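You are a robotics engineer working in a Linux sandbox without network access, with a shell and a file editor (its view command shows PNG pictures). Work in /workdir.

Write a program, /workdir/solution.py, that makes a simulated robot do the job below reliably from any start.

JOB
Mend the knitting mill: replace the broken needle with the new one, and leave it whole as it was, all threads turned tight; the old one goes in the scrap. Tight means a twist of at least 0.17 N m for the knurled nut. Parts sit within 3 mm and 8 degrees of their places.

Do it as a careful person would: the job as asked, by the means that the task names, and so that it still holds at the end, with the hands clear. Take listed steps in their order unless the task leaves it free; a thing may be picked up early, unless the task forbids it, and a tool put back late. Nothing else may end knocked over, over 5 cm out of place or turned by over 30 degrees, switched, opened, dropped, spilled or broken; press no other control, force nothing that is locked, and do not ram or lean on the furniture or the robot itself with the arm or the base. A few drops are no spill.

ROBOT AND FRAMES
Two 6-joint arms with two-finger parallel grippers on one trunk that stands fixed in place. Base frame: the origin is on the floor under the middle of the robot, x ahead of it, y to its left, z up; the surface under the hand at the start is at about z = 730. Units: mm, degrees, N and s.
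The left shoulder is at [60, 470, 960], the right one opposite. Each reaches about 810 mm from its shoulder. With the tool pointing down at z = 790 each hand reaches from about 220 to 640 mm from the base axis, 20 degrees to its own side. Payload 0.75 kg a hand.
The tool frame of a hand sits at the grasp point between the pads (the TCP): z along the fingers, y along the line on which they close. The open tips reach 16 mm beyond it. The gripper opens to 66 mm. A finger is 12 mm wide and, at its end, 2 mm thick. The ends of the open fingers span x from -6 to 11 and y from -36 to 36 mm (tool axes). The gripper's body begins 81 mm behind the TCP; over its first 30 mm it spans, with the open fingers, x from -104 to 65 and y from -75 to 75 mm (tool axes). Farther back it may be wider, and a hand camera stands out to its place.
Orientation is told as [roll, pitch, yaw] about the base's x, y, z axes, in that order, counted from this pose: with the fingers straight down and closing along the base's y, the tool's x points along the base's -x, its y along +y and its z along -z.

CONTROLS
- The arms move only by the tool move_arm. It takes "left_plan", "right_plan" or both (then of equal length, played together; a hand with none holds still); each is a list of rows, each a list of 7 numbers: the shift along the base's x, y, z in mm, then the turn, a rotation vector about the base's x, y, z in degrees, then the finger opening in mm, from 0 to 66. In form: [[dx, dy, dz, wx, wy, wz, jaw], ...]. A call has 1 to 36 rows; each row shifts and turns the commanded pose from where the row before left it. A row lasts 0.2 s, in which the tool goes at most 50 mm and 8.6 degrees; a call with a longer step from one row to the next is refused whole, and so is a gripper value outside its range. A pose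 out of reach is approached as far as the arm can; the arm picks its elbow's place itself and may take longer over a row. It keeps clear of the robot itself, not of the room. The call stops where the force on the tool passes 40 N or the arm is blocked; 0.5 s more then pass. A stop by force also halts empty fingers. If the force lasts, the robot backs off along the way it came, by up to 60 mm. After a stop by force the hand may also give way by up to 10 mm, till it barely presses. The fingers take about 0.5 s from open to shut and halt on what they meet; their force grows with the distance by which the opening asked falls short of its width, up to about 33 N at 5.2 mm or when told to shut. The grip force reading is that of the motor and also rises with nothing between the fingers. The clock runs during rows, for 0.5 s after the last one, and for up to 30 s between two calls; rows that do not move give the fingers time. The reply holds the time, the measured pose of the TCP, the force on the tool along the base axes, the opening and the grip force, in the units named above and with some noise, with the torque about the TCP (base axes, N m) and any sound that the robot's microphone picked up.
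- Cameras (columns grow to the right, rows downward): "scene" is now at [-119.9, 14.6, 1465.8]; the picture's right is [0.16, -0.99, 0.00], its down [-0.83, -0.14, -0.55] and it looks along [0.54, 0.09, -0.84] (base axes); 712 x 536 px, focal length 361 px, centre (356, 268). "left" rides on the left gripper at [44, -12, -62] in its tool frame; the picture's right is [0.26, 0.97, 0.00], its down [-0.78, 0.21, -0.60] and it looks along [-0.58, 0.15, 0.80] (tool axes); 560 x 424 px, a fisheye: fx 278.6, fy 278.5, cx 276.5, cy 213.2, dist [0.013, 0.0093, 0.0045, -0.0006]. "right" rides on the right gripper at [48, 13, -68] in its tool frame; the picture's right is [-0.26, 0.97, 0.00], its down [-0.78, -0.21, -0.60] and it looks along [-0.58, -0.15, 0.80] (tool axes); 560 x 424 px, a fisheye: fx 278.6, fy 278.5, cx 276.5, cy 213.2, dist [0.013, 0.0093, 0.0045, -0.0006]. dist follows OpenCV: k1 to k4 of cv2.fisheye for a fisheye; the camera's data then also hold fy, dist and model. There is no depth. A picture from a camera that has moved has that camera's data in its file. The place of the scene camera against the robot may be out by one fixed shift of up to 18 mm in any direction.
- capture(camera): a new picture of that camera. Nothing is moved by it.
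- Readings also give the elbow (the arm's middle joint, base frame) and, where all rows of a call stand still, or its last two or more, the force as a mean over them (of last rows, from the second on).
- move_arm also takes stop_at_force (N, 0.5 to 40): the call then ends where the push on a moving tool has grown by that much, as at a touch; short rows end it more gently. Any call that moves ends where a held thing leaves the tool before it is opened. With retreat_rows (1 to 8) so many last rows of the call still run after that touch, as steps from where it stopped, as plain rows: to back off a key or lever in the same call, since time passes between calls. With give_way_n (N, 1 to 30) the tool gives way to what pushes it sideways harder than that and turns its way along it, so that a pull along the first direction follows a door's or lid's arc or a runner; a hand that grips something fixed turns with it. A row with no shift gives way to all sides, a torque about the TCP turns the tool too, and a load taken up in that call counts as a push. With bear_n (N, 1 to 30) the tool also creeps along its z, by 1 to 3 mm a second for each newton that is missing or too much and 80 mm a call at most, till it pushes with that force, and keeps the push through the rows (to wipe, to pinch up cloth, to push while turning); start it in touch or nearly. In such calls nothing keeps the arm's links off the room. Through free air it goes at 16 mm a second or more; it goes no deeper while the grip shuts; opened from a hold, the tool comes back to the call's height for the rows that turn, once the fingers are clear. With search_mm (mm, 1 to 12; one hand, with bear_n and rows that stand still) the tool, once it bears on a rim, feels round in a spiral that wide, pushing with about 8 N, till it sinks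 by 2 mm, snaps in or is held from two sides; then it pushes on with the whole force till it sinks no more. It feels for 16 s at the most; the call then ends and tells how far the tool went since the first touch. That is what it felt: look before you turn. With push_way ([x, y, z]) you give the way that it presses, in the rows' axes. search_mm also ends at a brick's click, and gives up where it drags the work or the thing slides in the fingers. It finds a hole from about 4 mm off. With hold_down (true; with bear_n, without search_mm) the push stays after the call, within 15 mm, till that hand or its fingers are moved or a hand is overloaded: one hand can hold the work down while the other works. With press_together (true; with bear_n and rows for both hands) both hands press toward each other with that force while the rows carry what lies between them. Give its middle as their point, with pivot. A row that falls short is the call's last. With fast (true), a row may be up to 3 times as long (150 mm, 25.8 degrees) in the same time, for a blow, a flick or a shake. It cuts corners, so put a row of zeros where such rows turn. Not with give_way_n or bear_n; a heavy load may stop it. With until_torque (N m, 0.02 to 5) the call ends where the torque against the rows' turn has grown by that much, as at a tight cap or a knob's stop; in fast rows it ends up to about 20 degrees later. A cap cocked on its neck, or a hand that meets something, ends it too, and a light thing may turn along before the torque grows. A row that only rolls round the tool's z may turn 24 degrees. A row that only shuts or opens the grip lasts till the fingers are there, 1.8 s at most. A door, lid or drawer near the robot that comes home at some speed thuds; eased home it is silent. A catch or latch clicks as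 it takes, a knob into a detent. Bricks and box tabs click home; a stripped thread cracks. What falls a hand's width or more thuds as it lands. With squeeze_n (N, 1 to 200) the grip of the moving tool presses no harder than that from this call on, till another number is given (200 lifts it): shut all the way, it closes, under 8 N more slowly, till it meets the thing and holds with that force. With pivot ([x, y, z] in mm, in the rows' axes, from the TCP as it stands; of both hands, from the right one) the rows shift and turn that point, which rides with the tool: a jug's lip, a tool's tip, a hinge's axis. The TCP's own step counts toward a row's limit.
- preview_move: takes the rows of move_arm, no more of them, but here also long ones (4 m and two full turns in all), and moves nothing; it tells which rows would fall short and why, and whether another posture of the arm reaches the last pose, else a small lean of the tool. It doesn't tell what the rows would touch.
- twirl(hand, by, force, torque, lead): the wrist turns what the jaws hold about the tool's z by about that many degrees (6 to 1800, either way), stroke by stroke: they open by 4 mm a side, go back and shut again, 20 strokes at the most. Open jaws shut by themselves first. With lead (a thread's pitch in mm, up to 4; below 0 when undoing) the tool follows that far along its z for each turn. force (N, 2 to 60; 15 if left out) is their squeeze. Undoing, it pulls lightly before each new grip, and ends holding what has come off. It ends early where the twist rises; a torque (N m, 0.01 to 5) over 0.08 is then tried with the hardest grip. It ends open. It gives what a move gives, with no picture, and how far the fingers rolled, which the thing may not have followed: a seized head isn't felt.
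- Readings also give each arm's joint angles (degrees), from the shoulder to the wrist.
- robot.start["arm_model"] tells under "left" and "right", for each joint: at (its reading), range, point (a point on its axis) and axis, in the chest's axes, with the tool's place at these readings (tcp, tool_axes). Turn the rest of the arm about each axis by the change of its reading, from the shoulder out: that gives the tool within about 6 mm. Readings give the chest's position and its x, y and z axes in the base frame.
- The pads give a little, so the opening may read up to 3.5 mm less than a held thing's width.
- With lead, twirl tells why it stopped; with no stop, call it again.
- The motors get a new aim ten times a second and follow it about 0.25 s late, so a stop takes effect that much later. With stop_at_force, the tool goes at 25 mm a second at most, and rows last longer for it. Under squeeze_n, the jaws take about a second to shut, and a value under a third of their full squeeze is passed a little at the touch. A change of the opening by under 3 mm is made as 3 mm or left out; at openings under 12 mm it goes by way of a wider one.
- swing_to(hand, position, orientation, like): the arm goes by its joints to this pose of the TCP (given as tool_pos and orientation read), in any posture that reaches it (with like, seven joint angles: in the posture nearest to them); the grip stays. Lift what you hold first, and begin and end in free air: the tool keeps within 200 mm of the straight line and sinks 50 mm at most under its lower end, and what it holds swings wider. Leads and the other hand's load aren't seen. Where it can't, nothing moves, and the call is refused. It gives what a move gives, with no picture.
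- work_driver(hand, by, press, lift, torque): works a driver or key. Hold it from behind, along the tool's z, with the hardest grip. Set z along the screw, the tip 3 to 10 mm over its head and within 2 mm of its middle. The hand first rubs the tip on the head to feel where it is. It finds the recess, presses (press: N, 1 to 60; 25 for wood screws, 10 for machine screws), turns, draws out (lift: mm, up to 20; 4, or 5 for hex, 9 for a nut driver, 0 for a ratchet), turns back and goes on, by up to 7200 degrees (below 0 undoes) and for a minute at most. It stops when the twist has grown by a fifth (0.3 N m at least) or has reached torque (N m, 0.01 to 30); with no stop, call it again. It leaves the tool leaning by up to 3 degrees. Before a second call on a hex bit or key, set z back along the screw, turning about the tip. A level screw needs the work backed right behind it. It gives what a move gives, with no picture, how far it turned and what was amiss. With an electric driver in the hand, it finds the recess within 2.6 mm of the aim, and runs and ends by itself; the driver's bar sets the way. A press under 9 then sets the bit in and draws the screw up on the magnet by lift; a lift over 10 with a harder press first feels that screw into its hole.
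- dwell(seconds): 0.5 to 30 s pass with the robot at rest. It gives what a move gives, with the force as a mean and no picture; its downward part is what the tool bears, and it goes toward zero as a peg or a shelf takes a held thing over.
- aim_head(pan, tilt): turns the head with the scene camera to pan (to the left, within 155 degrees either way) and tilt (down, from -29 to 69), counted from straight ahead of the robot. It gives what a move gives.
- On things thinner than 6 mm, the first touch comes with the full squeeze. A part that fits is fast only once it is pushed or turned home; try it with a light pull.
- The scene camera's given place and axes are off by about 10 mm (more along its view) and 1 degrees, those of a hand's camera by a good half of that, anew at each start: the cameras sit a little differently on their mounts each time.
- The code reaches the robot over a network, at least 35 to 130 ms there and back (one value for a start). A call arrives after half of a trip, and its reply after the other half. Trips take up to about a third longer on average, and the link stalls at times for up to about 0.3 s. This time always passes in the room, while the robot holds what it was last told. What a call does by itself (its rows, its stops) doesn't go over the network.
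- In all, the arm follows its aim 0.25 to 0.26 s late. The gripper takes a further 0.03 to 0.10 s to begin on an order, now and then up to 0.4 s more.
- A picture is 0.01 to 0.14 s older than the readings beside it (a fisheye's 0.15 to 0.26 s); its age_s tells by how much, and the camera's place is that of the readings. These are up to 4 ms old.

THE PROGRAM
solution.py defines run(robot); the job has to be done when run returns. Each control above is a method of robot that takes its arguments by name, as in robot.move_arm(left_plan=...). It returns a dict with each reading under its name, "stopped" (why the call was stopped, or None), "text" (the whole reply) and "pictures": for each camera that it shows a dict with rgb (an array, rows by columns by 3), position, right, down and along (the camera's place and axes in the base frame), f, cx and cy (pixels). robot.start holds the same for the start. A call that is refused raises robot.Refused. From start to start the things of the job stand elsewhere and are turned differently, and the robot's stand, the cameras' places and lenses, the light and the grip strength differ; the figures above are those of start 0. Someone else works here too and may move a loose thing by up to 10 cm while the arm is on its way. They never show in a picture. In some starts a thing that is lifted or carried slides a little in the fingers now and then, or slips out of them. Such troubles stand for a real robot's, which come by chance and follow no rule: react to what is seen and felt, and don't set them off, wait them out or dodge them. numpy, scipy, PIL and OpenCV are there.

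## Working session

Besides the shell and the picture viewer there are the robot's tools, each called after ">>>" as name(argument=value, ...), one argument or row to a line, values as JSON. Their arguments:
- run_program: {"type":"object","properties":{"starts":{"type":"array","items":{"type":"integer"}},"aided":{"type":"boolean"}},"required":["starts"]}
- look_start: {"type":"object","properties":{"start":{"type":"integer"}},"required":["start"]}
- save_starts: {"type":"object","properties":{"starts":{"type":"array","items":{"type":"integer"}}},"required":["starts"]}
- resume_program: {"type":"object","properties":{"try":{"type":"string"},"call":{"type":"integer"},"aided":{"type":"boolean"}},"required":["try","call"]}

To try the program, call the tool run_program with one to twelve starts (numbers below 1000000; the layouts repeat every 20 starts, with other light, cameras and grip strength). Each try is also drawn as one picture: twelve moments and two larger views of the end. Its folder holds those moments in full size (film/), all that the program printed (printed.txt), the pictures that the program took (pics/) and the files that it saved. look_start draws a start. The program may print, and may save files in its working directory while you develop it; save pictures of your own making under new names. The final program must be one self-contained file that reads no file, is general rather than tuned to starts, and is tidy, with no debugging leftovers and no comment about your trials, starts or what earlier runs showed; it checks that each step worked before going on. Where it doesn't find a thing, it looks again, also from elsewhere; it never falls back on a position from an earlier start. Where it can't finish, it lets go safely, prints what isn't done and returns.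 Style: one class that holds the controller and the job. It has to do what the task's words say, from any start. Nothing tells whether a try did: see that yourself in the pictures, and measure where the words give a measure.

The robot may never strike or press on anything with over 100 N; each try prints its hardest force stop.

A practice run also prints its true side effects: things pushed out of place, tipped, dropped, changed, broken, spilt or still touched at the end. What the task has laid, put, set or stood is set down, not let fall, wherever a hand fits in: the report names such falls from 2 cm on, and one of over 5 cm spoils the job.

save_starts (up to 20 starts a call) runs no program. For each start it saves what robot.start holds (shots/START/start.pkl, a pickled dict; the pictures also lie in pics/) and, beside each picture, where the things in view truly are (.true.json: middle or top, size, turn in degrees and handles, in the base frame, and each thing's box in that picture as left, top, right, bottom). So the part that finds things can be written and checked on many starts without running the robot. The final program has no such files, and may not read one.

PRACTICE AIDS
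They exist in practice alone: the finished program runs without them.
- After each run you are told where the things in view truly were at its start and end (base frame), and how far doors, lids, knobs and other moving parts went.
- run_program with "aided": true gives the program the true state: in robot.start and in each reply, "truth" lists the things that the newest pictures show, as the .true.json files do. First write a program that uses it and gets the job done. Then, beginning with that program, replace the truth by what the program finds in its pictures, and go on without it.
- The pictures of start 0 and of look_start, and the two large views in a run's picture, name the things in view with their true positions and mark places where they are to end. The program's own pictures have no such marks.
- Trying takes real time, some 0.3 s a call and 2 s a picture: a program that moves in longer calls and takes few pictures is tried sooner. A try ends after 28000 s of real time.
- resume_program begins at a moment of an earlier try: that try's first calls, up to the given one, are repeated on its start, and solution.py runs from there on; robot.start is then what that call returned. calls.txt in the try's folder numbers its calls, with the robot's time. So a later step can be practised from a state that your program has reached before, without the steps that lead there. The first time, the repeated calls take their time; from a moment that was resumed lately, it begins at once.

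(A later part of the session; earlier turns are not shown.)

```bash
cd /workdir && cat src/a_geo.py src/b_parts.py
```

```text
"""Mend the knitting mill: strip it down to the needles, swap the broken one and build it up again.

Lengths are in mm and angles in degrees. A pose is a 4 x 4 matrix. The shapes of the parts are fitted to the
edges in the pictures, and a Kalman filter turns these fits into the true poses of the arms and the parts.
"""
from itertools import product
from types import SimpleNamespace as Record

import cv2
import numpy as np
from scipy import ndimage
from scipy.spatial import ConvexHull
from scipy.spatial.transform import Rotation

HANDS = ("left", "right")
TABLE_Z = 730.0
UP = np.array([0.0, 0.0, 1.0])


# Poses

def turn(axis, angle):
    """Pose that turns about the x, y or z axis."""
    i = "xyz".index(axis)
    j, k = (i + 1) % 3, (i + 2) % 3
    T = np.eye(4)
    T[j, j] = T[k, k] = np.cos(np.radians(angle))
    T[k, j] = np.sin(np.radians(angle))
    T[j, k] = -T[k, j]
    return T


def pose(position, rotation=None):
    T = np.eye(4)
    T[:3, 3] = position
    if rotation is not None:
        T[:3, :3] = rotation
    return T


def flat(x, y, z, yaw=0.0):
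    return pose((x, y, z)) @ turn("z", yaw)


def heading(T):
    return np.degrees(np.arctan2(T[1, 0], T[0, 0]))


def inv(T):
    return pose(-T[:3, :3].T @ T[:3, 3], T[:3, :3].T)


def put(T, points):
    return np.asarray(points, float) @ T[:3, :3].T + T[:3, 3]


def twist(d):
    """Pose, or stack of poses, from shifts and rotation vectors."""
    d = np.asarray(d, float)
    T = np.tile(np.eye(4), (*d.shape[:-1], 1, 1))
    T[..., :3, 3] = d[..., :3]
    T[..., :3, :3] = Rotation.from_rotvec(d[..., 3:], degrees=True).as_matrix()
    return T


def untwist(T):
    return np.r_[T[:3, 3], Rotation.from_matrix(T[:3, :3]).as_rotvec(degrees=True)]


def gap(A, B):
    """Shift and turn, in the base's axes, that lead from pose A to pose B."""
    return untwist(pose(B[:3, 3] - A[:3, 3], B[:3, :3] @ A[:3, :3].T))


def moved(T, d):
    """Pose T shifted and turned by d in the base's axes."""
    return pose(T[:3, 3] + d[:3], twist(d)[:3, :3] @ T[:3, :3])


def raised(T, height):
    return pose((0, 0, height)) @ T


def norm(v):
    return np.linalg.norm(v, axis=-1)


def unit(v):
    return v / np.maximum(norm(v), 1e-9)[..., None]


# Arms: joints are waist, shoulder, elbow, forearm roll, wrist pitch and wrist roll

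SHOULDER = {"left": np.array([60.0, 470.0, 960.0]), "right": np.array([60.0, -470.0, 960.0])}
UPPER_ARM, FOREARM, WRIST, CRANK = 305.94, 300.0, 199.7, 11.31
JOINT_LOW = np.array([-170, -60, 24, -150, 8, -170])
JOINT_HIGH = np.array([170, 66, 150, 150, 122, 170])
STIFFNESS = np.array([0.75, 2.1, 1.8, 0.175, 0.65, 0.175])  # N m a degree
DOWN = turn("y", 180)


def partner(hand):
    return HANDS[hand == "left"]


def bearing(hand, point):
    return np.degrees(np.arctan2(*(point - SHOULDER[hand])[1::-1]))


def forward(hand, q):
    T = pose(SHOULDER[hand]) @ turn("z", q[0]) @ turn("y", q[1] + CRANK) @ pose((0, 0, UPPER_ARM))
    T = T @ turn("y", q[2] - CRANK) @ pose((0, 0, FOREARM))
    return T @ turn("z", q[3]) @ turn("y", q[4]) @ turn("z", q[5]) @ pose((0, 0, WRIST))


def inverse(hand, T):
    """Joint angles for a pose of the tool; the arm is stretched towards one that is too far."""
    w = T[:3, 3] - WRIST * T[:3, 2] - SHOULDER[hand]
    bend = np.arccos(np.clip((w @ w - UPPER_ARM ** 2 - FOREARM ** 2) / (2 * UPPER_ARM * FOREARM), -1, 1))
    lean = np.arctan2(norm(w[:2]), w[2]) - np.arctan2(FOREARM * np.sin(bend), UPPER_ARM + FOREARM * np.cos(bend))
    waist, lean, bend = np.degrees([np.arctan2(w[1], w[0]), lean, bend])
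    R = inv(turn("z", waist) @ turn("y", lean + bend)) @ T
    wrist = np.degrees([np.arctan2(R[1, 2], R[0, 2]), np.arccos(np.clip(R[2, 2], -1, 1)), np.arctan2(R[2, 1], -R[2, 0])])
    return np.r_[waist, lean - CRANK, bend + CRANK, wrist]


def lags(q):
    """How far weight and friction keep each joint behind its aim, when it turns backwards and when forwards."""
    load = np.sin(np.radians([q[1] + CRANK, q[1] + q[2]])).sum()
    return np.array([[-0.13, -0.6 - 1.28 * load, -0.68, -0.08, -0.2, -0.2], [0.13, 0.35 - 0.38 * load, 0.08, 0.08, 0.07, 0.2]])


def leeway(q):
    """Degrees to the nearest joint limit."""
    return min((q - JOINT_LOW).min(), (JOINT_HIGH - q).min())


def jacobian(hand, q, point):
    """Motion of a point of the tool, and turn of the tool, for one degree of each joint."""
    T = forward(hand, q) @ pose(point)
    return np.array([gap(T, forward(hand, q + d) @ pose(point)) for d in 0.01 * np.eye(6)]).T / 0.01


# Shapes: lists of convex solids and upright tubes

GREEN, PINK, PURPLE, TEAL, CREAM, WHITE, ORANGE, BLACK, WOOD, RED, STEEL, FINGER = range(12)


def hull(colour, corners, edges=None):
    """Convex solid; edges lists the corner pairs that show in pictures, all of them by default."""
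    V = np.asarray(corners, float)
    planes = ConvexHull(V).equations
    planes = planes[np.unique(planes.round(5), axis=0, return_index=True)[1]]
    if edges is None:
        on = np.abs(V @ planes[:, :3].T + planes[:, 3]) < 1e-3
        edges = [(i, j) for i in range(len(V)) for j in range(i) if (on[i] & on[j]).sum() >= 2]
    centre = (V.min(0) + V.max(0)) / 2
    return Record(colour=colour, planes=planes, corners=V, lines=V[np.array(edges, int).reshape(-1, 2)],
                  centre=centre, radius=norm(V - centre).max())


def prism(colour, outline, z0, z1, T=np.eye(4), edges=None):
    return hull(colour, put(T, [(x, y, z) for z in (z0, z1) for x, y in outline]), edges)


def box(colour, x0, x1, half_width, z0, z1, T=np.eye(4), edges=None):
    return prism(colour, [(x0, -half_width), (x1, -half_width), (x1, half_width), (x0, half_width)], z0, z1, T, edges)


def tube(colour, x, y, r0, r1, z0, z1, shows=True):
    a = np.linspace(0, 2 * np.pi, 97 if r1 > 30 else 33)
    rims = np.array([np.c_[x + r * np.cos(a), y + r * np.sin(a), 0 * a + z] for r in (r0, r1) if r for z in (z0, z1)])
    lines = np.stack([rims[:, :-1], rims[:, 1:]], 2).reshape(-1, 2, 3)
    return Record(colour=colour, planes=None, r0=r0, r1=r1, z0=z0, z1=z1, corners=lines[::2, 0],
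                  lines=lines if shows else lines[:0], centre=np.array([x, y, (z0 + z1) / 2]),
                  radius=np.hypot(r1, (z1 - z0) / 2))


def along(lines, counts):
    """Points spread over line segments, about so many on each, and their tangents."""
    ends = np.cumsum(counts)
    at = np.arange(0.5, ends[-1])
    i = np.searchsorted(ends, at)
    span = lines[i, 1] - lines[i, 0]
    return lines[i, 1] - span * ((ends[i] - at) / counts[i])[:, None], unit(span)


def skin(solids):
    """Points along the edges of the solids."""
    lines = np.concatenate([s.lines for s in solids])
    return np.concatenate([along(lines, norm(lines[:, 1] - lines[:, 0]) / 4)[0]] + [s.corners for s in solids])


def distance(solids, points, least):
    """About how far the nearest of the points is from the solids, if under least; below zero inside."""
    for s in solids:
        P = points[norm(points - s.centre) - s.radius < least]
        if not len(P):
            continue
        if s.planes is not None:
            least = min(least, (P @ s.planes[:, :3].T + s.planes[:, 3]).max(1).min())
        else:
            r = norm(P[:, :2] - s.centre[:2])
            least = min(least, np.max([r - s.r1, (s.r0 or -99) - r, s.z0 - P[:, 2], P[:, 2] - s.z1], 0).min())
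    return least


def strike(s, origin, rays):
    """Distance and normal where rays meet a solid."""
    with np.errstate(all="ignore"):
        if s.planes is not None:
            slope = rays @ s.planes[:, :3].T
            t = -(s.planes[:, :3] @ origin + s.planes[:, 3]) / slope
            entries = np.where(slope < 0, t, -np.inf)
            enter, leave = entries.max(1), np.where(slope > 0, t, np.inf).min(1)
            return np.where((0 < enter) & (enter < leave), enter, np.inf), s.planes[entries.argmax(1), :3]
        q = origin - s.centre * [1, 1, 0]
        a, b, c = norm(rays[:, :2]) ** 2, rays[:, :2] @ q[:2], q[:2] @ q[:2]
        t = np.c_[(-b - np.sqrt(b * b - a * (c - s.r1 ** 2))) / a, (-b + np.sqrt(b * b - a * (c - s.r0 ** 2))) / a,
                  (s.z0 - q[2]) / rays[:, 2], (s.z1 - q[2]) / rays[:, 2]]
        P = q + t[..., None] * rays[:, None]
        r, z = norm(P[..., :2]), P[..., 2]
        t = np.where((t > 0) & (r > s.r0 - 1e-4) & (r < s.r1 + 1e-4) & (z > s.z0 - 1e-4) & (z < s.z1 + 1e-4), t, np.inf)
        i, k = np.arange(len(rays)), t.argmin(1)
        normal = np.where((k < 2)[:, None], unit(P[i, k] * [1, 1, 0]), UP) * np.array([1, -1, -1, 1])[k, None]
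        return t[i, k], normal


def cast(scene, rays):
    """Depth, colour, normal and scene index of what the rays meet; a scene lists solids with their pose."""
    depth, colour = np.full(len(rays), np.inf), np.full(len(rays), GREEN)
    normal, owner = np.zeros((len(rays), 3)), np.full(len(rays), len(scene))
    for index, (solids, T) in enumerate(scene):
        origin, local = inv(T)[:3, 3], rays @ T[:3, :3]
        for s in solids:
            v = s.centre - origin
            beyond = v @ v - s.radius ** 2
            i = np.flatnonzero(local @ v > (np.sqrt(beyond) if beyond > 0 else -np.inf))
            if len(i):
                t, n = strike(s, origin, local[i])
                nearer = t < depth[i]
                i = i[nearer]
                depth[i], colour[i], normal[i], owner[i] = t[nearer], s.colour, n[nearer] @ T[:3, :3].T, index
    return depth, colour, normal, owner


def needle_shape(colour):
    """Origin at the foot of the shank, x towards the butt."""
    solids = [box(colour, -4, 4, 2.45, 0, 52.3), box(colour, -4, -0.9, 2.45, 52.3, 72), box(colour, 4, 12, 2.45, 29, 33.5)]
    return solids + ([box(colour, -0.9, 3.5, 2.45, 64, 72)] if colour == WHITE else [])


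def mill_shape(empty_slot=None):
    """Origin on the table under the middle of the ring, x towards the yarn guide."""
    cylinder = [63.4 * turn("z", a)[:2, 0] for a in range(15, 360, 30)]
    solids = [tube(PURPLE, 0, 0, 68, 78.4, 0, 84), plate(CREAM, cylinder, 10, 78), box(PURPLE, 87.2, 109, 10.8, 58, 84)]
    for side in (-1, 1):
        solids += [box(PURPLE, 75, 105.7, 12.7, 63.5, 84, turn("z", 90 * side)),
                   tube(STEEL, 0, 94 * side, 0, 3, 84, 99, False)]
    return solids + [hull(WHITE, put(slot_pose(k), s.corners)) for k in range(12) if k != empty_slot
                     for s in needle_shape(WHITE)]


def ring_shape():
    lugs = [box(PINK, 75, 106, 13, 0, 6, turn("z", a)) for a in (90, 270)]
    tabs = [box(PINK, 71.3, 76.8, 13.6, 6, 27.5, turn("z", a)) for a in (40, 220)]
    return [tube(PINK, 0, 0, 56.6, 80, 0, 6)] + lugs + tabs


def nut_shape():
    return [tube(BLACK, 0, 0, 0, 11.5, 11.5, 20), tube(BLACK, 0, 0, 0, 7.5, 0, 11.5)]


def guide_shape():
    return [box(TEAL, -7.6, 7.6, 7.6, 20.3, 62), box(TEAL, -6.1, 6.1, 6.1, 0, 20.3),
            box(TEAL, -34, -7.6, 5.7, 47.8, 55), tube(TEAL, -34, 0, 2.8, 7, 47.8, 55)]


def rounded(half_length, half_width, radius):
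    corner = [(half_length - radius + radius * np.cos(a), half_width - radius + radius * np.sin(a))
              for a in np.radians([0, 30, 60, 90])]
    return [(sx * x, sy * y) for sx, sy in ((1, 1), (-1, 1), (-1, -1), (1, -1)) for x, y in corner[::sx * sy]]


def plate(colour, outline, z0, z1):
    n = len(outline)
    return prism(colour, outline, z0, z1, edges=[(k + i, k + (i + 1) % n) for k in (0, n) for i in range(n)])


def stand_shape():
    return [plate(WOOD, rounded(40, 30, 8), 0, 7.5), box(WOOD, -11, 11, 9.5, 7.5, 28, edges=[])]


def tray_shape():
    outer, inner = rounded(63.4, 43.8, 11), rounded(60.4, 40.8, 8)
    walls = [prism(RED, [outer[i - 1], outer[i], inner[i], inner[i - 1]], 0, 27, edges=[(0, 1), (4, 5)])
             for i in range(len(outer))]
    return [prism(RED, inner, 0, 3, edges=[])] + walls


def finger_shape(opening):
    solids = []
    for side in (-1, 1):
        blade = [(8.4, 0, 16), (8.4, 1.84, 16), (-1.45, -0.08, 15.8), (-26.9, 7.06, -54), (18.4, 6.28, -38),
                 (18.9, 26, -38), (-23.9, 22, -54), (-0.95, 2.84, 14.8)]
        knuckle = [(x, y, z) for y in (6.5, 27.5) for x, z in
                   ((19.8, -38), (24.8, -43), (26.3, -50), (25.3, -56), (19.8, -60), (-27.2, -58), (-27.2, -53))]
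        root = [(x, y, z) for x in (-18, 20) for y in (7, 28) for z in (-95, -58)]
        for corners, edges in ((blade, [(0, 2), (2, 3), (1, 5), (0, 4)]), (knuckle, []), (root, [])):
            solids.append(hull(FINGER, (np.array(corners) + [0, opening / 2, 0]) * [1, side, 1], edges))
    return solids


def palm_shape():
    return [box(FINGER, -24, 30, 75, -122, -81), box(FINGER, -32, 36, 36, -215, -81),
            box(FINGER, -106, -24, 23, -136, -94), box(FINGER, 26, 66, 26, -92, -60)]


def slot_pose(k):
    return turn("z", 30 * k) @ pose((50, 0, 50))


def grasp(point, yaw, lean):
    """Pose of a tool that points down at a point, leaning back from the direction yaw."""
    return flat(*point, yaw) @ turn("y", -lean) @ DOWN


def corners_of(shape):
    return np.concatenate([s.corners for s in shape])


def lying(shape, tilt, spin):
    """Pose in which a shape touches a level surface, its top tilted towards x, so that it falls flat round the origin."""
    T, corners = turn("y", tilt) @ turn("z", spin), corners_of(shape)
    return pose((-corners[:, 2].max() / 2 * (tilt % 180 > 0), 0, -put(T, corners)[:, 2].min())) @ T


def pinch(point, yaw, lean):
    """Like grasp, but with the ends of the fingers at the point."""
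    return grasp(point, yaw, lean) @ pose((-3.5, 0, -16))


def pinches(rests, heights, floor):
    """Grasps of a fallen part at these heights of its axis, with the ends of the fingers just over the table."""
    grasps = []
    for rest, z, yaw, lean in product(rests, heights, (0, 180), (-35, 0, 35)):
        G = pinch(put(rest, (0, 0, z)), yaw, lean)
        grasps.append(inv(rest) @ G @ pose((0, 0, (floor - put(G, FINGERS)[:, 2].min()) / G[2, 2])))
    return grasps


def side_grasps(heights):
    """Grasps that leave the top of a part to the other hand."""
    return [pinch((0, 0, z), yaw, lean) @ pose((0, 0, 5))
            for z, yaw, lean in product(heights, (0, 180), (90, -90, 135, -135))]


def make_things():
    """Each thing with its shape, its ways to rest on the table and the turn after which it looks the same.

    A part also has its grasps for fitting it, spare ones, pinches that take it off the table when it has fallen, its
    widths in these and the opening of the fingers for it, and the poses in which it may be let go, each with the rest that follows. Over its seat it has the height at which
    it is clear of all else, that of the seat's mouth, and one at which it has surely found the mouth.
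    """
    def thing(shape, rests=(np.eye(4),), period=360, tilts=(), spare=(), pinches=(), **part):
        lays = [(rest, rest) for rest in rests]
        lays += [(lying(shape, tilt, spin), rests[spin < 0]) for tilt in tilts for spin in (90, -90, 0, -180)]
        return Record(shape=shape, rests=rests, period=period, lays=lays, spare=spare, pinches=pinches,
                      parent=None, T=None, seats=[], last=None, **part)

    things = {"mill": thing(mill_shape()), "stand": thing(stand_shape(), period=180), "tray": thing(tray_shape(), period=180)}
    rests = [lying(guide_shape(), 90, spin) for spin in (90, -90)]
    things["guide"] = thing(guide_shape(), rests, tilts=(62, 45), widths=[12, 15], opening=28, clear=20, mouth=20, inside=15,
                            grasps=[grasp((0, 0, 54), yaw, lean) for yaw in (0, 180) for lean in range(-16, 50, 8)],
                            spare=side_grasps([8, 27]), pinches=pinches(rests, [10, 40], 4))
    things["ring"] = thing(ring_shape(), period=180, widths=[5], opening=13, clear=38, mouth=15, inside=7,
                           grasps=[turn("z", tab) @ grasp((74, 0, 28), yaw, lean)
                                   for tab in (220, 40) for yaw in (90, -90) for lean in range(0, 50, 8)])
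    rests = [lying(nut_shape(), tilt, 0) for tilt in (0, 90, 180)]
    for name in NUTS:
        things[name] = thing(nut_shape(), rests, period=30, widths=[14.5, 22], opening=38, clear=9, mouth=9, inside=6.5,
                             grasps=[grasp((0, 0, 24), yaw, 0) for yaw in range(0, 360, 30)],
                             spare=[pinch((0, 0, 7), yaw, 180) for yaw in range(0, 360, 30)],
                             pinches=pinches(rests[1:2], [3], 3) + [pinch((0, 0, 15), yaw, lean) @ pose((0, 0, 6))
                                                                    for yaw in range(0, 360, 30) for lean in (-30, 30)])
    for name, colour in (("old needle", ORANGE), ("new needle", WHITE)):
        shape = needle_shape(colour)
        rests = [lying(shape, 90, spin) for spin in (90, -90)]
        grasps = [grasp((0, 0, 58), yaw, lean) for yaw in (0, 180) for lean in range(-16, 60, 8)]
        things[name] = thing(shape, rests, tilts=(90, 62, 45, 30), widths=[4.5, 7.5], opening=16, clear=28, mouth=28, inside=22,
                             grasps=grasps + [pinch((0, 0, 44), yaw, lean) for yaw in (90, -90) for lean in range(-24, 33, 8)],
                             spare=side_grasps([9, 26]), pinches=pinches(rests, [14, 44], 1))
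    return things


FINGERS = corners_of(finger_shape(0))
NUTS = ("left nut", "right nut")
HOME = {"ring": pose((0, 0, 84)), "left nut": pose((0, 94, 90)), "right nut": pose((0, -94, 90)),
        "guide": pose((98, 0, 64))}
IN_STAND = pose((0, 0, 8))
PLATFORM = [box(FINGER, -200, 185, 600, 760, 836)]
PITCH, THREAD, STROKE = 1.0, 6.0, 165
HOLDS = (8, 11, 14)  # N, with which a hand holds the mill down while the other one pulls
SNUG, FIRM, TIGHT = 0.17, 0.25, 0.36  # N m as read, which is up to 0.1 more than a nut gets
CELL = 5.0
GRID = [np.arange(190, 761, CELL), np.arange(-560, 561, CELL)]
FIT_NOISE = np.array([0.15, 0.15, 0.15, 0.1, 0.1, 0.1])
FAIR_FIT, GOOD_FIT, SURE_FIT = 0.38, 0.5, 0.65
```

```bash
cd /workdir && cat src/c_vis.py src/d_core.py
```

```text
# Pictures

def tones(rgb):
    """Brightness, redness and blueness, all logarithmic."""
    x = np.log(np.asarray(rgb, np.float32) + 20)
    return np.stack([x.mean(-1), x[..., 0] - x[..., 1], x[..., 2] - x[..., 1]], -1)


TABLE_RGB = np.array([75, 104, 86])
TONE = np.float32([(4.66, -.26, -.16), (5.2, .25, .07), (4.4, .33, .26), (4.75, -.62, -.06), (4.95, -.05, -.15),
                   (5.2, -.05, -.09), (4.7, .14, -.56), (4.35, -.07, -.03), (5, .09, -.35), (4.48, .59, -.14),
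                   (5.2, -.08, -.05), (4.15, -.05, -.06)])
SPREAD = np.float32([(.6, .11, .08), (.6, .12, .07), (.55, .16, .14), (.55, .19, .08), (.7, .07, .07), (.5, .07, .07),
                     (.55, .09, .19), (.45, .07, .07), (.5, .08, .12), (.5, .2, .09), (.7, .08, .08), (.5, .07, .07)])


def likeness(tone, colour):
    return (1 + (((tone - TONE[colour]) / SPREAD[colour]) ** 2).sum(-1) / 6) ** -3


def project(lens, P):
    if "dist" in lens:
        r = np.maximum(norm(P[..., :2]), 1e-6)
        a = np.arctan2(r, P[..., 2])
        scale = a * np.polyval([*lens["dist"][::-1], 1], a * a) / r
    else:
        scale = 1 / np.maximum(P[..., 2], 1e-6)
    return P[..., :2] * scale[..., None] * [lens["f"], lens.get("fy", lens["f"])] + [lens["cx"], lens["cy"]]


def rays_through(lens, pixels):
    xy = (pixels - [lens["cx"], lens["cy"]]) / [lens["f"], lens.get("fy", lens["f"])]
    if "dist" not in lens:
        return unit(np.c_[xy, np.ones(len(xy))])
    a = r = norm(xy)
    for _ in range(5):
        a = r / np.polyval([*lens["dist"][::-1], 1], a * a)
    return np.c_[unit(xy) * np.sin(a)[:, None], np.cos(a)]


def in_view(shot, P):
    size = np.array(shot.rgb.shape[1::-1])
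    off = np.abs(project(shot.lens, P) - size / 2)
    return (P[..., 2] > 5) & (off < size / 2 - 5).all(-1) & (norm(off) < (300 if "dist" in shot.lens else np.inf))


def sample(image, pixels):
    return cv2.remap(image, np.float32(pixels), None, cv2.INTER_LINEAR, borderMode=cv2.BORDER_REPLICATE)


def colour_map(shot, colour, blur):
    """How well each pixel matches a colour, compared with the colour that suits it best."""
    if shot.likeness is None:
        tone = tones(cv2.GaussianBlur(shot.rgb, (0, 0), 0.8))
        every = np.array([likeness(tone, c) for c in range(len(TONE))])
        shot.likeness = every / (every.max(0) + 0.05)
    return cv2.GaussianBlur(shot.likeness[colour], (0, 0), blur)


def outline(shot, own, T, others, spacing=4.0):
    """Samples of the visible edges of a thing at pose T: its points, their pixels, normals and side colours."""
    lens, eye, lines = shot.lens, inv(T)[:3, 3], []
    for solids, inner in own:
        for s in solids:
            lines.append(put(inner, s.lines))
            if s.planes is None and len(s.lines):
                v = (put(inv(inner), eye) - s.centre)[:2]
                a = np.arctan2(v[1], v[0]) + np.array([-1, 1]) * np.arccos(min(1, s.r1 / norm(v)))
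                sides = s.centre[:2] + s.r1 * np.c_[np.cos(a), np.sin(a)]
                lines.append(put(inner, [[(*xy, s.z0), (*xy, s.z1)] for xy in sides]))
    lines = np.concatenate(lines)
    P, tangent = along(lines, norm(lines[:, 1] - lines[:, 0]) / norm(lines.mean(1) - eye) * lens["f"] / spacing)
    C = put(T, P)
    far, pixels = norm(C), project(lens, C)
    tangent = project(lens, put(T, P + 0.2 * tangent)) - pixels
    keep = in_view(shot, C) & (norm(tangent) * far / lens["f"] > 0.05)
    P, far, pixels, normal = P[keep], far[keep], pixels[keep], unit(tangent[keep])[:, ::-1] * [-1, 1]
    probes = pixels + np.array([-1.3, -0.08, 0.08, 1.3])[:, None, None] * normal
    scene = [(solids, T @ inner) for solids, inner in own] + others
    depth, colour, facing, owner = [x.reshape(4, len(P), *x.shape[1:])
                                    for x in cast(scene, rays_through(lens, probes.reshape(-1, 2)))]
    slack = 0.6 + 0.004 * far
    seen = ((np.abs(depth[1:3] - far) < slack) & (owner[1:3] < len(own))).any(0) & (depth[1:3].min(0) > far - slack)
    seen &= (colour[0] == colour[1]) & (colour[2] == colour[3])
    seen &= (colour[1] != colour[2]) | ((facing[1] * facing[2]).sum(1) < 0.7)
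    seen &= ~np.isin(colour[1:3], (BLACK, FINGER)).all(0)
    return Record(points=P[seen], pixels=pixels[seen], normal=normal[seen], a=colour[1, seen], b=colour[2, seen])


def match(shot, edge, reach):
    """Offset along each sample's normal to the likeliest edge in the picture, and a weight for it."""
    t = np.arange(-reach - 2, reach + 2.01, 0.5)
    line = edge.pixels[:, None] + t[:, None] * edge.normal[:, None]
    profile = np.mean([sample(shot.rgb, line + k * edge.normal[:, None, ::-1] * [1, -1]) for k in (-1.2, 0, 1.2)], 0)
    tone, a, b = tones(profile), edge.a[:, None], edge.b[:, None]
    before, after = tone[:, :-8], tone[:, 8:]
    slope = norm(profile[:, 6:-2] + profile[:, 5:-3] - profile[:, 3:-5] - profile[:, 2:-6])
    like = np.maximum(likeness(before, a), 0.15 * (a == GREEN)) * np.maximum(likeness(after, b), 0.15 * (b == GREEN))
    right_way = (a == b) | (((after - before) * (TONE[b] - TONE[a]) * [1, 6, 6]).sum(-1) > 0)
    peak = slope >= ndimage.maximum_filter1d(slope, 3, mode="constant", cval=np.inf)
    faint = 6 + 0.22 * np.exp((before + after)[..., 0] / 2)
    score = peak * right_way * np.sqrt(like) * slope ** 2 / (slope ** 2 + faint ** 2)
    t, i = t[4:-4], np.arange(len(line))
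    k = (score * np.exp(-0.5 * (t / reach) ** 2)).argmax(1).clip(1, len(t) - 2)
    lo, mid, hi = slope[i, k - 1], slope[i, k], slope[i, k + 1]
    offset = t[k] + 0.5 * np.clip(0.5 * (lo - hi) / np.minimum(lo - 2 * mid + hi, -1e-6), -1, 1)
    return offset, np.clip(2.5 * score[i, k], 0, 1) * (score[i, k] > 0.05) * np.where(edge.a == edge.b, 0.4, 1)


def refine(shot, own, T, others, prior, cov, reaches=(7, 4, 2.5, 2.5)):
    """Fit a thing's pose to the edges; share tells what part of its outline the picture confirms."""
    stiff = np.linalg.inv(cov)
    for reach in reaches:
        edge = outline(shot, own, T, others, 4.0 if reach > 3 else 3.0)
        border = edge.a != edge.b
        if border.sum() < 8:
            return Record(T=T, share=0.0, count=0, score=0.0)
        offset, weight = match(shot, edge, reach)
        goal = edge.pixels + offset[:, None] * edge.normal
        for scale in (0.6, 0.4, 0.3, 0.3):
            pixels = project(shot.lens, put(T, edge.points))
            J = np.array([((project(shot.lens, put(T @ D, edge.points)) - pixels) * edge.normal).sum(1)
                          for D in twist(1e-3 * np.eye(6))]).T / 1e-3
            rest = ((goal - pixels) * edge.normal).sum(1)
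            w = weight / (1 + (rest / (scale * reach)) ** 2) ** 2 / (0.4 * reach) ** 2
            info, pull = J.T @ (J * w[:, None]), J.T @ (w * rest)
            step = np.linalg.solve(info + stiff, pull - stiff @ untwist(inv(prior) @ T))
            T = T @ twist(step)
    good = (weight > 0.2) & (np.abs(rest) < 0.8 + 0.2 * shot.lens["f"] / norm(put(T, edge.points)))
    return Record(T=T, share=good[border].mean(), count=good[border].sum(), score=rate(shot, edge, T[None], 1.5)[0],
                  info=info, pull=pull - info @ step)


def rate(shot, edge, poses, width):
    """How well the colours on both sides of the edge samples agree with each of the poses; rare colours count more."""
    i = np.flatnonzero(edge.a != edge.b)
    pair = np.minimum(edge.a[i], edge.b[i]) * len(TONE) + np.maximum(edge.a[i], edge.b[i])
    i = i[np.argsort(pair, kind="stable")]
    ends = np.cumsum(np.bincount(pair)[np.sort(pair)] ** -0.5)
    i = i[np.searchsorted(ends, np.linspace(0, ends[-1], min(2 * len(i), 180)))]
    a, b, score = edge.a[i], edge.b[i], np.zeros(len(poses))
    pixels = project(shot.lens, edge.points[i] @ poses[:, :3, :3].transpose(0, 2, 1) + poses[:, None, :3, 3])
    for colour in set(a) | set(b):
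        if (colour, width) not in shot.maps:
            shot.maps[colour, width] = colour_map(shot, colour, 0.6 * width)
        image, k = shot.maps[colour, width], (a == colour) | (b == colour)
        side = np.where(a[k] == colour, -width, width)[:, None] * edge.normal[i[k]]
        contrast = sample(image, pixels[:, k] + side) - sample(image, pixels[:, k] - side)
        score += contrast.sum(1) * (0.4 if colour == GREEN else 1)
    return score / len(i)


def search(shot, own, T, others, cov, rng):
    """Narrow a cloud of poses round T down to the one whose outline suits the colours best."""
    edge = outline(shot, own, T, others)
    if (edge.a != edge.b).sum() < 8:
        return T
    cloud = rng.multivariate_normal(np.zeros(6), cov, 2500)
    best = T
    for width in (5, 4, 3, 2, 2):
        order = np.argsort(-rate(shot, edge, T @ twist(cloud), width))
        best, elite = T @ twist(cloud[order[0]]), cloud[order[:25]]
        scatter = rng.multivariate_normal(np.zeros(6), 0.6 * np.cov(elite.T) + 0.01 * cov, 700)
        cloud = np.r_[elite, elite[rng.integers(0, 10, 700)] + scatter]
    return best


class Trouble(Exception):
    """A step didn't work out."""


class Mender:
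    """The controller and the job."""

    def __init__(self, robot):
        self.robot, self.reply = robot, robot.start
        self.rng = np.random.default_rng(0)
        self.arms = {hand: Record(command=self.read(hand), offset=np.zeros(6), way=np.zeros(6), jaw=66.0,
                                  lags=np.zeros((2, 6)), adrift=True) for hand in HANDS}
        self.eyes = {hand: inv(self.read(hand)) @ self.given(robot.start["pictures"][hand]) for hand in HANDS}
        self.eyes["scene"] = np.eye(4)
        self.gains = {camera: np.ones(3) for camera in self.eyes}
        self.things = make_things()
        self.slot = self.latest = self.table = None
        self.sound = ""
        self.sheet = np.full(len(GRID[1]) - 1, 600.0)
        keys = [("arm", hand) for hand in HANDS] + [("eye", camera) for camera in self.eyes]
        keys += [("thing", name) for name in self.things]
        self.block = {key: slice(6 * i, 6 * i + 6) for i, key in enumerate(keys)}
        self.cov = np.zeros((6 * len(keys),) * 2)
        for hand in HANDS:
            self.doubt("arm", hand, [1.5, 1.5, 1.5, 2.5, 2, 2])
            self.doubt("eye", hand, [4, 4, 9, 0.5, 0.5, 0.5])
        self.doubt("eye", "scene", [12, 12, 20, 1, 1, 1])

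    # What is known

    @staticmethod
    def given(picture):
        U, _, V = np.linalg.svd(np.c_[picture["right"], picture["down"], picture["along"]])
        return pose(picture["position"], U @ V)

    def read(self, hand):
        turned = Rotation.from_euler("xyz", self.reply[hand + "_orientation"], degrees=True).as_matrix()
        return pose(self.reply[hand + "_tool_pos"], turned) @ DOWN

    def joints(self, hand):
        return inverse(hand, self.read(hand))

    def opening(self, hand):
        return self.reply[hand + "_opening"]

    def where(self, name):
        """True pose of a hand's tool or of a thing."""
        if name in HANDS:
            return forward(name, self.joints(name) + self.arms[name].offset)
        thing = self.things[name]
        return self.where(thing.parent) @ thing.T if thing.parent else thing.T

    def known(self, name):
        return name in (None, *HANDS) or self.things[name].T is not None and self.known(self.things[name].parent)

    def parts_on(self, parent):
        return [name for name, thing in self.things.items() if thing.parent == parent and thing.T is not None]

    def doubt(self, kind, name, sigma, frame=np.eye(4)):
        """Allow for unknown shifts and turns of this size, along and about the axes of a frame."""
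        J = np.array([untwist(frame @ D @ inv(frame)) for D in twist(0.01 * np.diag(sigma))]).T / 0.01
        self.cov[self.block[kind, name], self.block[kind, name]] += J @ J.T

    def settle(self, name, parent, T, sigma=np.zeros(6)):
        """Note where a thing is now: on the table (no parent), in a hand or on another thing."""
        thing, block = self.things[name], self.block["thing", name]
        thing.parent, thing.T = parent, T
        self.cov[block], self.cov[:, block] = 0, 0
        self.doubt("thing", name, sigma)

    def loosen(self, name, shift, angle):
        """Allow for a thing having slid on the table, between the pads or in its seat."""
        thing = self.things[name]
        if thing.parent is None:
            self.doubt("thing", name, [shift, shift, 0, 0, 0, angle], pose((0, 0, 0), thing.T[:3, :3].T))
        elif thing.parent in HANDS:
            self.doubt("thing", name, np.repeat([shift, angle], 3) * [0.2, 0.07, 0.2, 0.2, 0.5, 0.2], inv(thing.T))
            self.doubt("thing", name, [0, 0, 0.6 * shift, 0, 0, 0], inv(self.where(name)))
        else:
            self.doubt("thing", name, np.repeat([shift / 4, angle / 2], 3))

    def nudge(self, key, d):
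        kind, name = key
        if kind == "arm":
            self.arms[name].offset = self.arms[name].offset + d
        elif kind == "eye":
            self.eyes[name] = self.eyes[name] @ twist(d)
        else:
            self.things[name].T = self.things[name].T @ twist(d)

    def viewpoint(self, shot):
        return (self.where(shot.camera) if shot.camera in HANDS else shot.given) @ self.eyes[shot.camera]

    def seen_from(self, shot, name):
        return inv(self.viewpoint(shot)) @ self.where(name)

    def sensitivity(self, shot, name):
        """Change of a thing's pose in a picture with each of the unknowns."""
        keys, link = {("eye", shot.camera), ("arm", shot.camera)}, name
        while link:
            keys.add(("arm" if link in HANDS else "thing", link))
            link = None if link in HANDS else self.things[link].parent
        back, J = inv(self.seen_from(shot, name)), np.zeros((6, len(self.cov)))
        for key in sorted(keys & set(self.block)):
            for k, d in enumerate(0.01 * np.eye(6)):
                self.nudge(key, d)
                J[:, self.block[key].start + k] = untwist(back @ self.seen_from(shot, name)) / 0.01
                self.nudge(key, -d)
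        return J

    def expected(self, shot, name):
        J = self.sensitivity(shot, name)
        return self.seen_from(shot, name), J @ self.cov @ J.T + np.diag(FIT_NOISE ** 2)

    def fuse(self, shot, name, fit):
        """Iterated Kalman update with a fitted pose."""
        soften = np.linalg.inv(np.eye(6) + fit.info * FIT_NOISE ** 2)
        info, pull, done = soften @ fit.info, soften @ fit.pull, np.zeros(len(self.cov))
        for _ in range(3):
            J = self.sensitivity(shot, name)
            gain = self.cov @ J.T @ np.linalg.inv(np.eye(6) + info @ J @ self.cov @ J.T)
            total = gain @ (pull - info @ (untwist(inv(fit.T) @ self.seen_from(shot, name)) - J @ done))
            for key, block in self.block.items():
                if total[block].any():
                    self.nudge(key, total[block] - done[block])
            done = total
        self.cov -= gain @ info @ J @ self.cov
        self.cov = (self.cov + self.cov.T) / 2

    # Seeing

    def capture(self, camera):
        return self.develop(camera, self.robot.capture(camera=camera)["pictures"][camera])

    def develop(self, camera, picture):
        """Balance a picture's colours on the green table."""
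        shot = Record(camera=camera, lens=picture, given=self.given(picture), rgb=np.float32(picture["rgb"]),
                      likeness=None, maps={})
        C = put(inv(self.viewpoint(shot)), np.mgrid[280:600:8, -300:400:8, TABLE_Z:TABLE_Z + 1].reshape(3, -1).T)
        C = C[in_view(shot, C)]
        C = C[cast(self.split(shot, None)[1], unit(C))[1] == GREEN]
        if len(C) > 150:
            rgb = sample(cv2.blur(shot.rgb, (5, 5)), project(picture, C)[None])[0]
            green = -tones(rgb)[:, 1:].sum(1)
            self.gains[camera] = TABLE_RGB / np.median(rgb[green >= np.percentile(green, 80) - 0.15], 0).clip(5)
        shot.rgb = shot.rgb * np.float32(self.gains[camera])
        return shot

    def split(self, shot, name):
        """The shapes that move with a thing, in its frame, and all other shapes, in the camera's frame."""
        back = inv(self.viewpoint(shot))
        shapes = {hand: finger_shape(self.opening(hand)) + palm_shape() * (hand != shot.camera) for hand in HANDS}
        shapes.update({n: thing.shape for n, thing in self.things.items()})
        own = [(shapes.pop(name), np.eye(4))] if name else []
        if name in self.things:
            own += [(shapes.pop(part), self.things[part].T) for part in self.parts_on(name)]
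        return own, [(shape, back @ self.where(n)) for n, shape in shapes.items() if self.known(n)]

    def measure(self, shot, name, T, cov):
        """Best fit of a thing near the pose T in the camera's frame."""
        own, others = self.split(shot, name)
        fit = refine(shot, own, T, others, T, cov)
        corners = corners_of(own[0][0])[::3]
        jitter = T @ twist(self.rng.multivariate_normal(np.zeros(6), cov, 12))
        spread = np.mean([norm(project(shot.lens, put(D, corners)) - project(shot.lens, put(T, corners))) for D in jitter])
        if spread > 3 and fit.share < 0.8:
            other = refine(shot, own, search(shot, own, T, others, cov, self.rng), others, T, cov)
            fit = max(fit, other, key=lambda f: f.score)
        return fit

    def sight(self, shot, name):
        """Find a thing near where it is thought to be, and learn from that; gives the fit or None."""
        T, cov = self.expected(shot, name)
        fit = self.measure(shot, name, T, cov)
        jump = untwist(inv(T) @ fit.T)
        far = jump @ np.linalg.solve(cov, jump) > 30
        if name in self.things and (fit.share < SURE_FIT or far):
            before = self.cov.copy()
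            self.loosen(name, 12, 7)
            wider = self.measure(shot, name, *self.expected(shot, name))
            if wider.share > GOOD_FIT and (wider.share > fit.share + 0.1 and wider.count > fit.count or far):
                fit = wider
            else:
                self.cov = before
        if fit.share < FAIR_FIT:
            return None
        self.fuse(shot, name, fit)
        return fit

    def spot(self, shot, name, headings=()):
        """Find a thing anywhere on the table, in any way that it can rest."""
        thing, eye = self.things[name], self.viewpoint(shot)
        own, others = self.split(shot, name)
        colour = PINK if name == "mill" and "ring" in self.parts_on(name) else thing.shape[0].colour
        marks = np.concatenate([put(T, s.corners) for shape, T in own for s in shape if s.colour == colour])
        middle, size = (marks.min(0) + marks.max(0)) / 2, np.ptp(marks, axis=0)
        rests = [pose(-put(rest, middle) * [1, 1, 0]) @ rest for rest in thing.rests]
        plane = np.moveaxis(np.mgrid[170:680:3.0, -520:560:3.0, 0:1], 0, -1)[:, :, 0]
        C = put(inv(eye), plane + UP * (TABLE_Z + put(rests[-1], middle)[2]))
        hidden = cast(others + [(PLATFORM, inv(eye))], unit(C.reshape(-1, 3)))[1].reshape(C.shape[:2]) != GREEN
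        hidden |= plane[..., 0] > np.interp(plane[..., 1], GRID[1][1:], self.sheet)
        image = sample(colour_map(shot, colour, 0.5), project(shot.lens, C))
        image *= in_view(shot, C) & ~ndimage.binary_dilation(hidden)
        width = np.median(size) / 9 + 1
        blob = np.subtract(*[ndimage.gaussian_filter(image, k * width, mode="constant") for k in (1, 2.5)])
        peaks = np.argwhere((blob == ndimage.maximum_filter(blob, int(3 * width))) & (blob > 0.03))

        def sweep(point, span, keep):
            """Fits for the best few of all rests and headings round a point of the table."""
            place = inv(eye) @ pose(point)
            shifts = twist(np.mgrid[-span:span:11j, -span:span:11j, 0:1, 0:1, 0:1, -12:12:5j].reshape(6, -1).T)
            guesses = []
            for rest in rests:
                for yaw in headings or range(0, thing.period if abs(rest[2, 2]) > 0.9 else 360, 30):
                    edge = outline(shot, own, place @ turn("z", yaw) @ rest, others)
                    if (edge.a != edge.b).sum() >= 8:
                        cloud = place @ turn("z", yaw) @ shifts @ rest
                        score = rate(shot, edge, cloud, 2)
                        guesses.append((score.max(), cloud[score.argmax()], rest))
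            for _, T, rest in sorted(guesses, key=lambda g: -g[0])[:keep]:
                self.settle(name, None, eye @ T)
                self.loosen(name, 4, 5)
                yield self.measure(shot, name, *self.expected(shot, name)), rest

        fits = [f for i, j in sorted(peaks, key=lambda p: -blob[tuple(p)])[:3]
                for f in sweep(plane[i, j] + UP * TABLE_Z, 8 + size.max() / 6, 1)]
        if fits:
            fit, rest = max(fits, key=lambda f: f[0].score)
            fits += sweep(np.r_[(eye @ fit.T @ inv(rest))[:2, 3], TABLE_Z], 8, 4)
            fit, rest = max(fits, key=lambda f: f[0].score)
        if not fits or fit.share < GOOD_FIT:
            thing.T = None
            return False
        place = eye @ fit.T @ inv(rest)
        yaw = heading(place)
        if name == "ring":
            yaw += 180 * round((heading(thing.last) - yaw) / 180)
        self.settle(name, None, flat(*place[:2, 3], TABLE_Z, yaw) @ rest)
        self.loosen(name, 30, 20)
        self.fuse(shot, name, fit)
        return True
```

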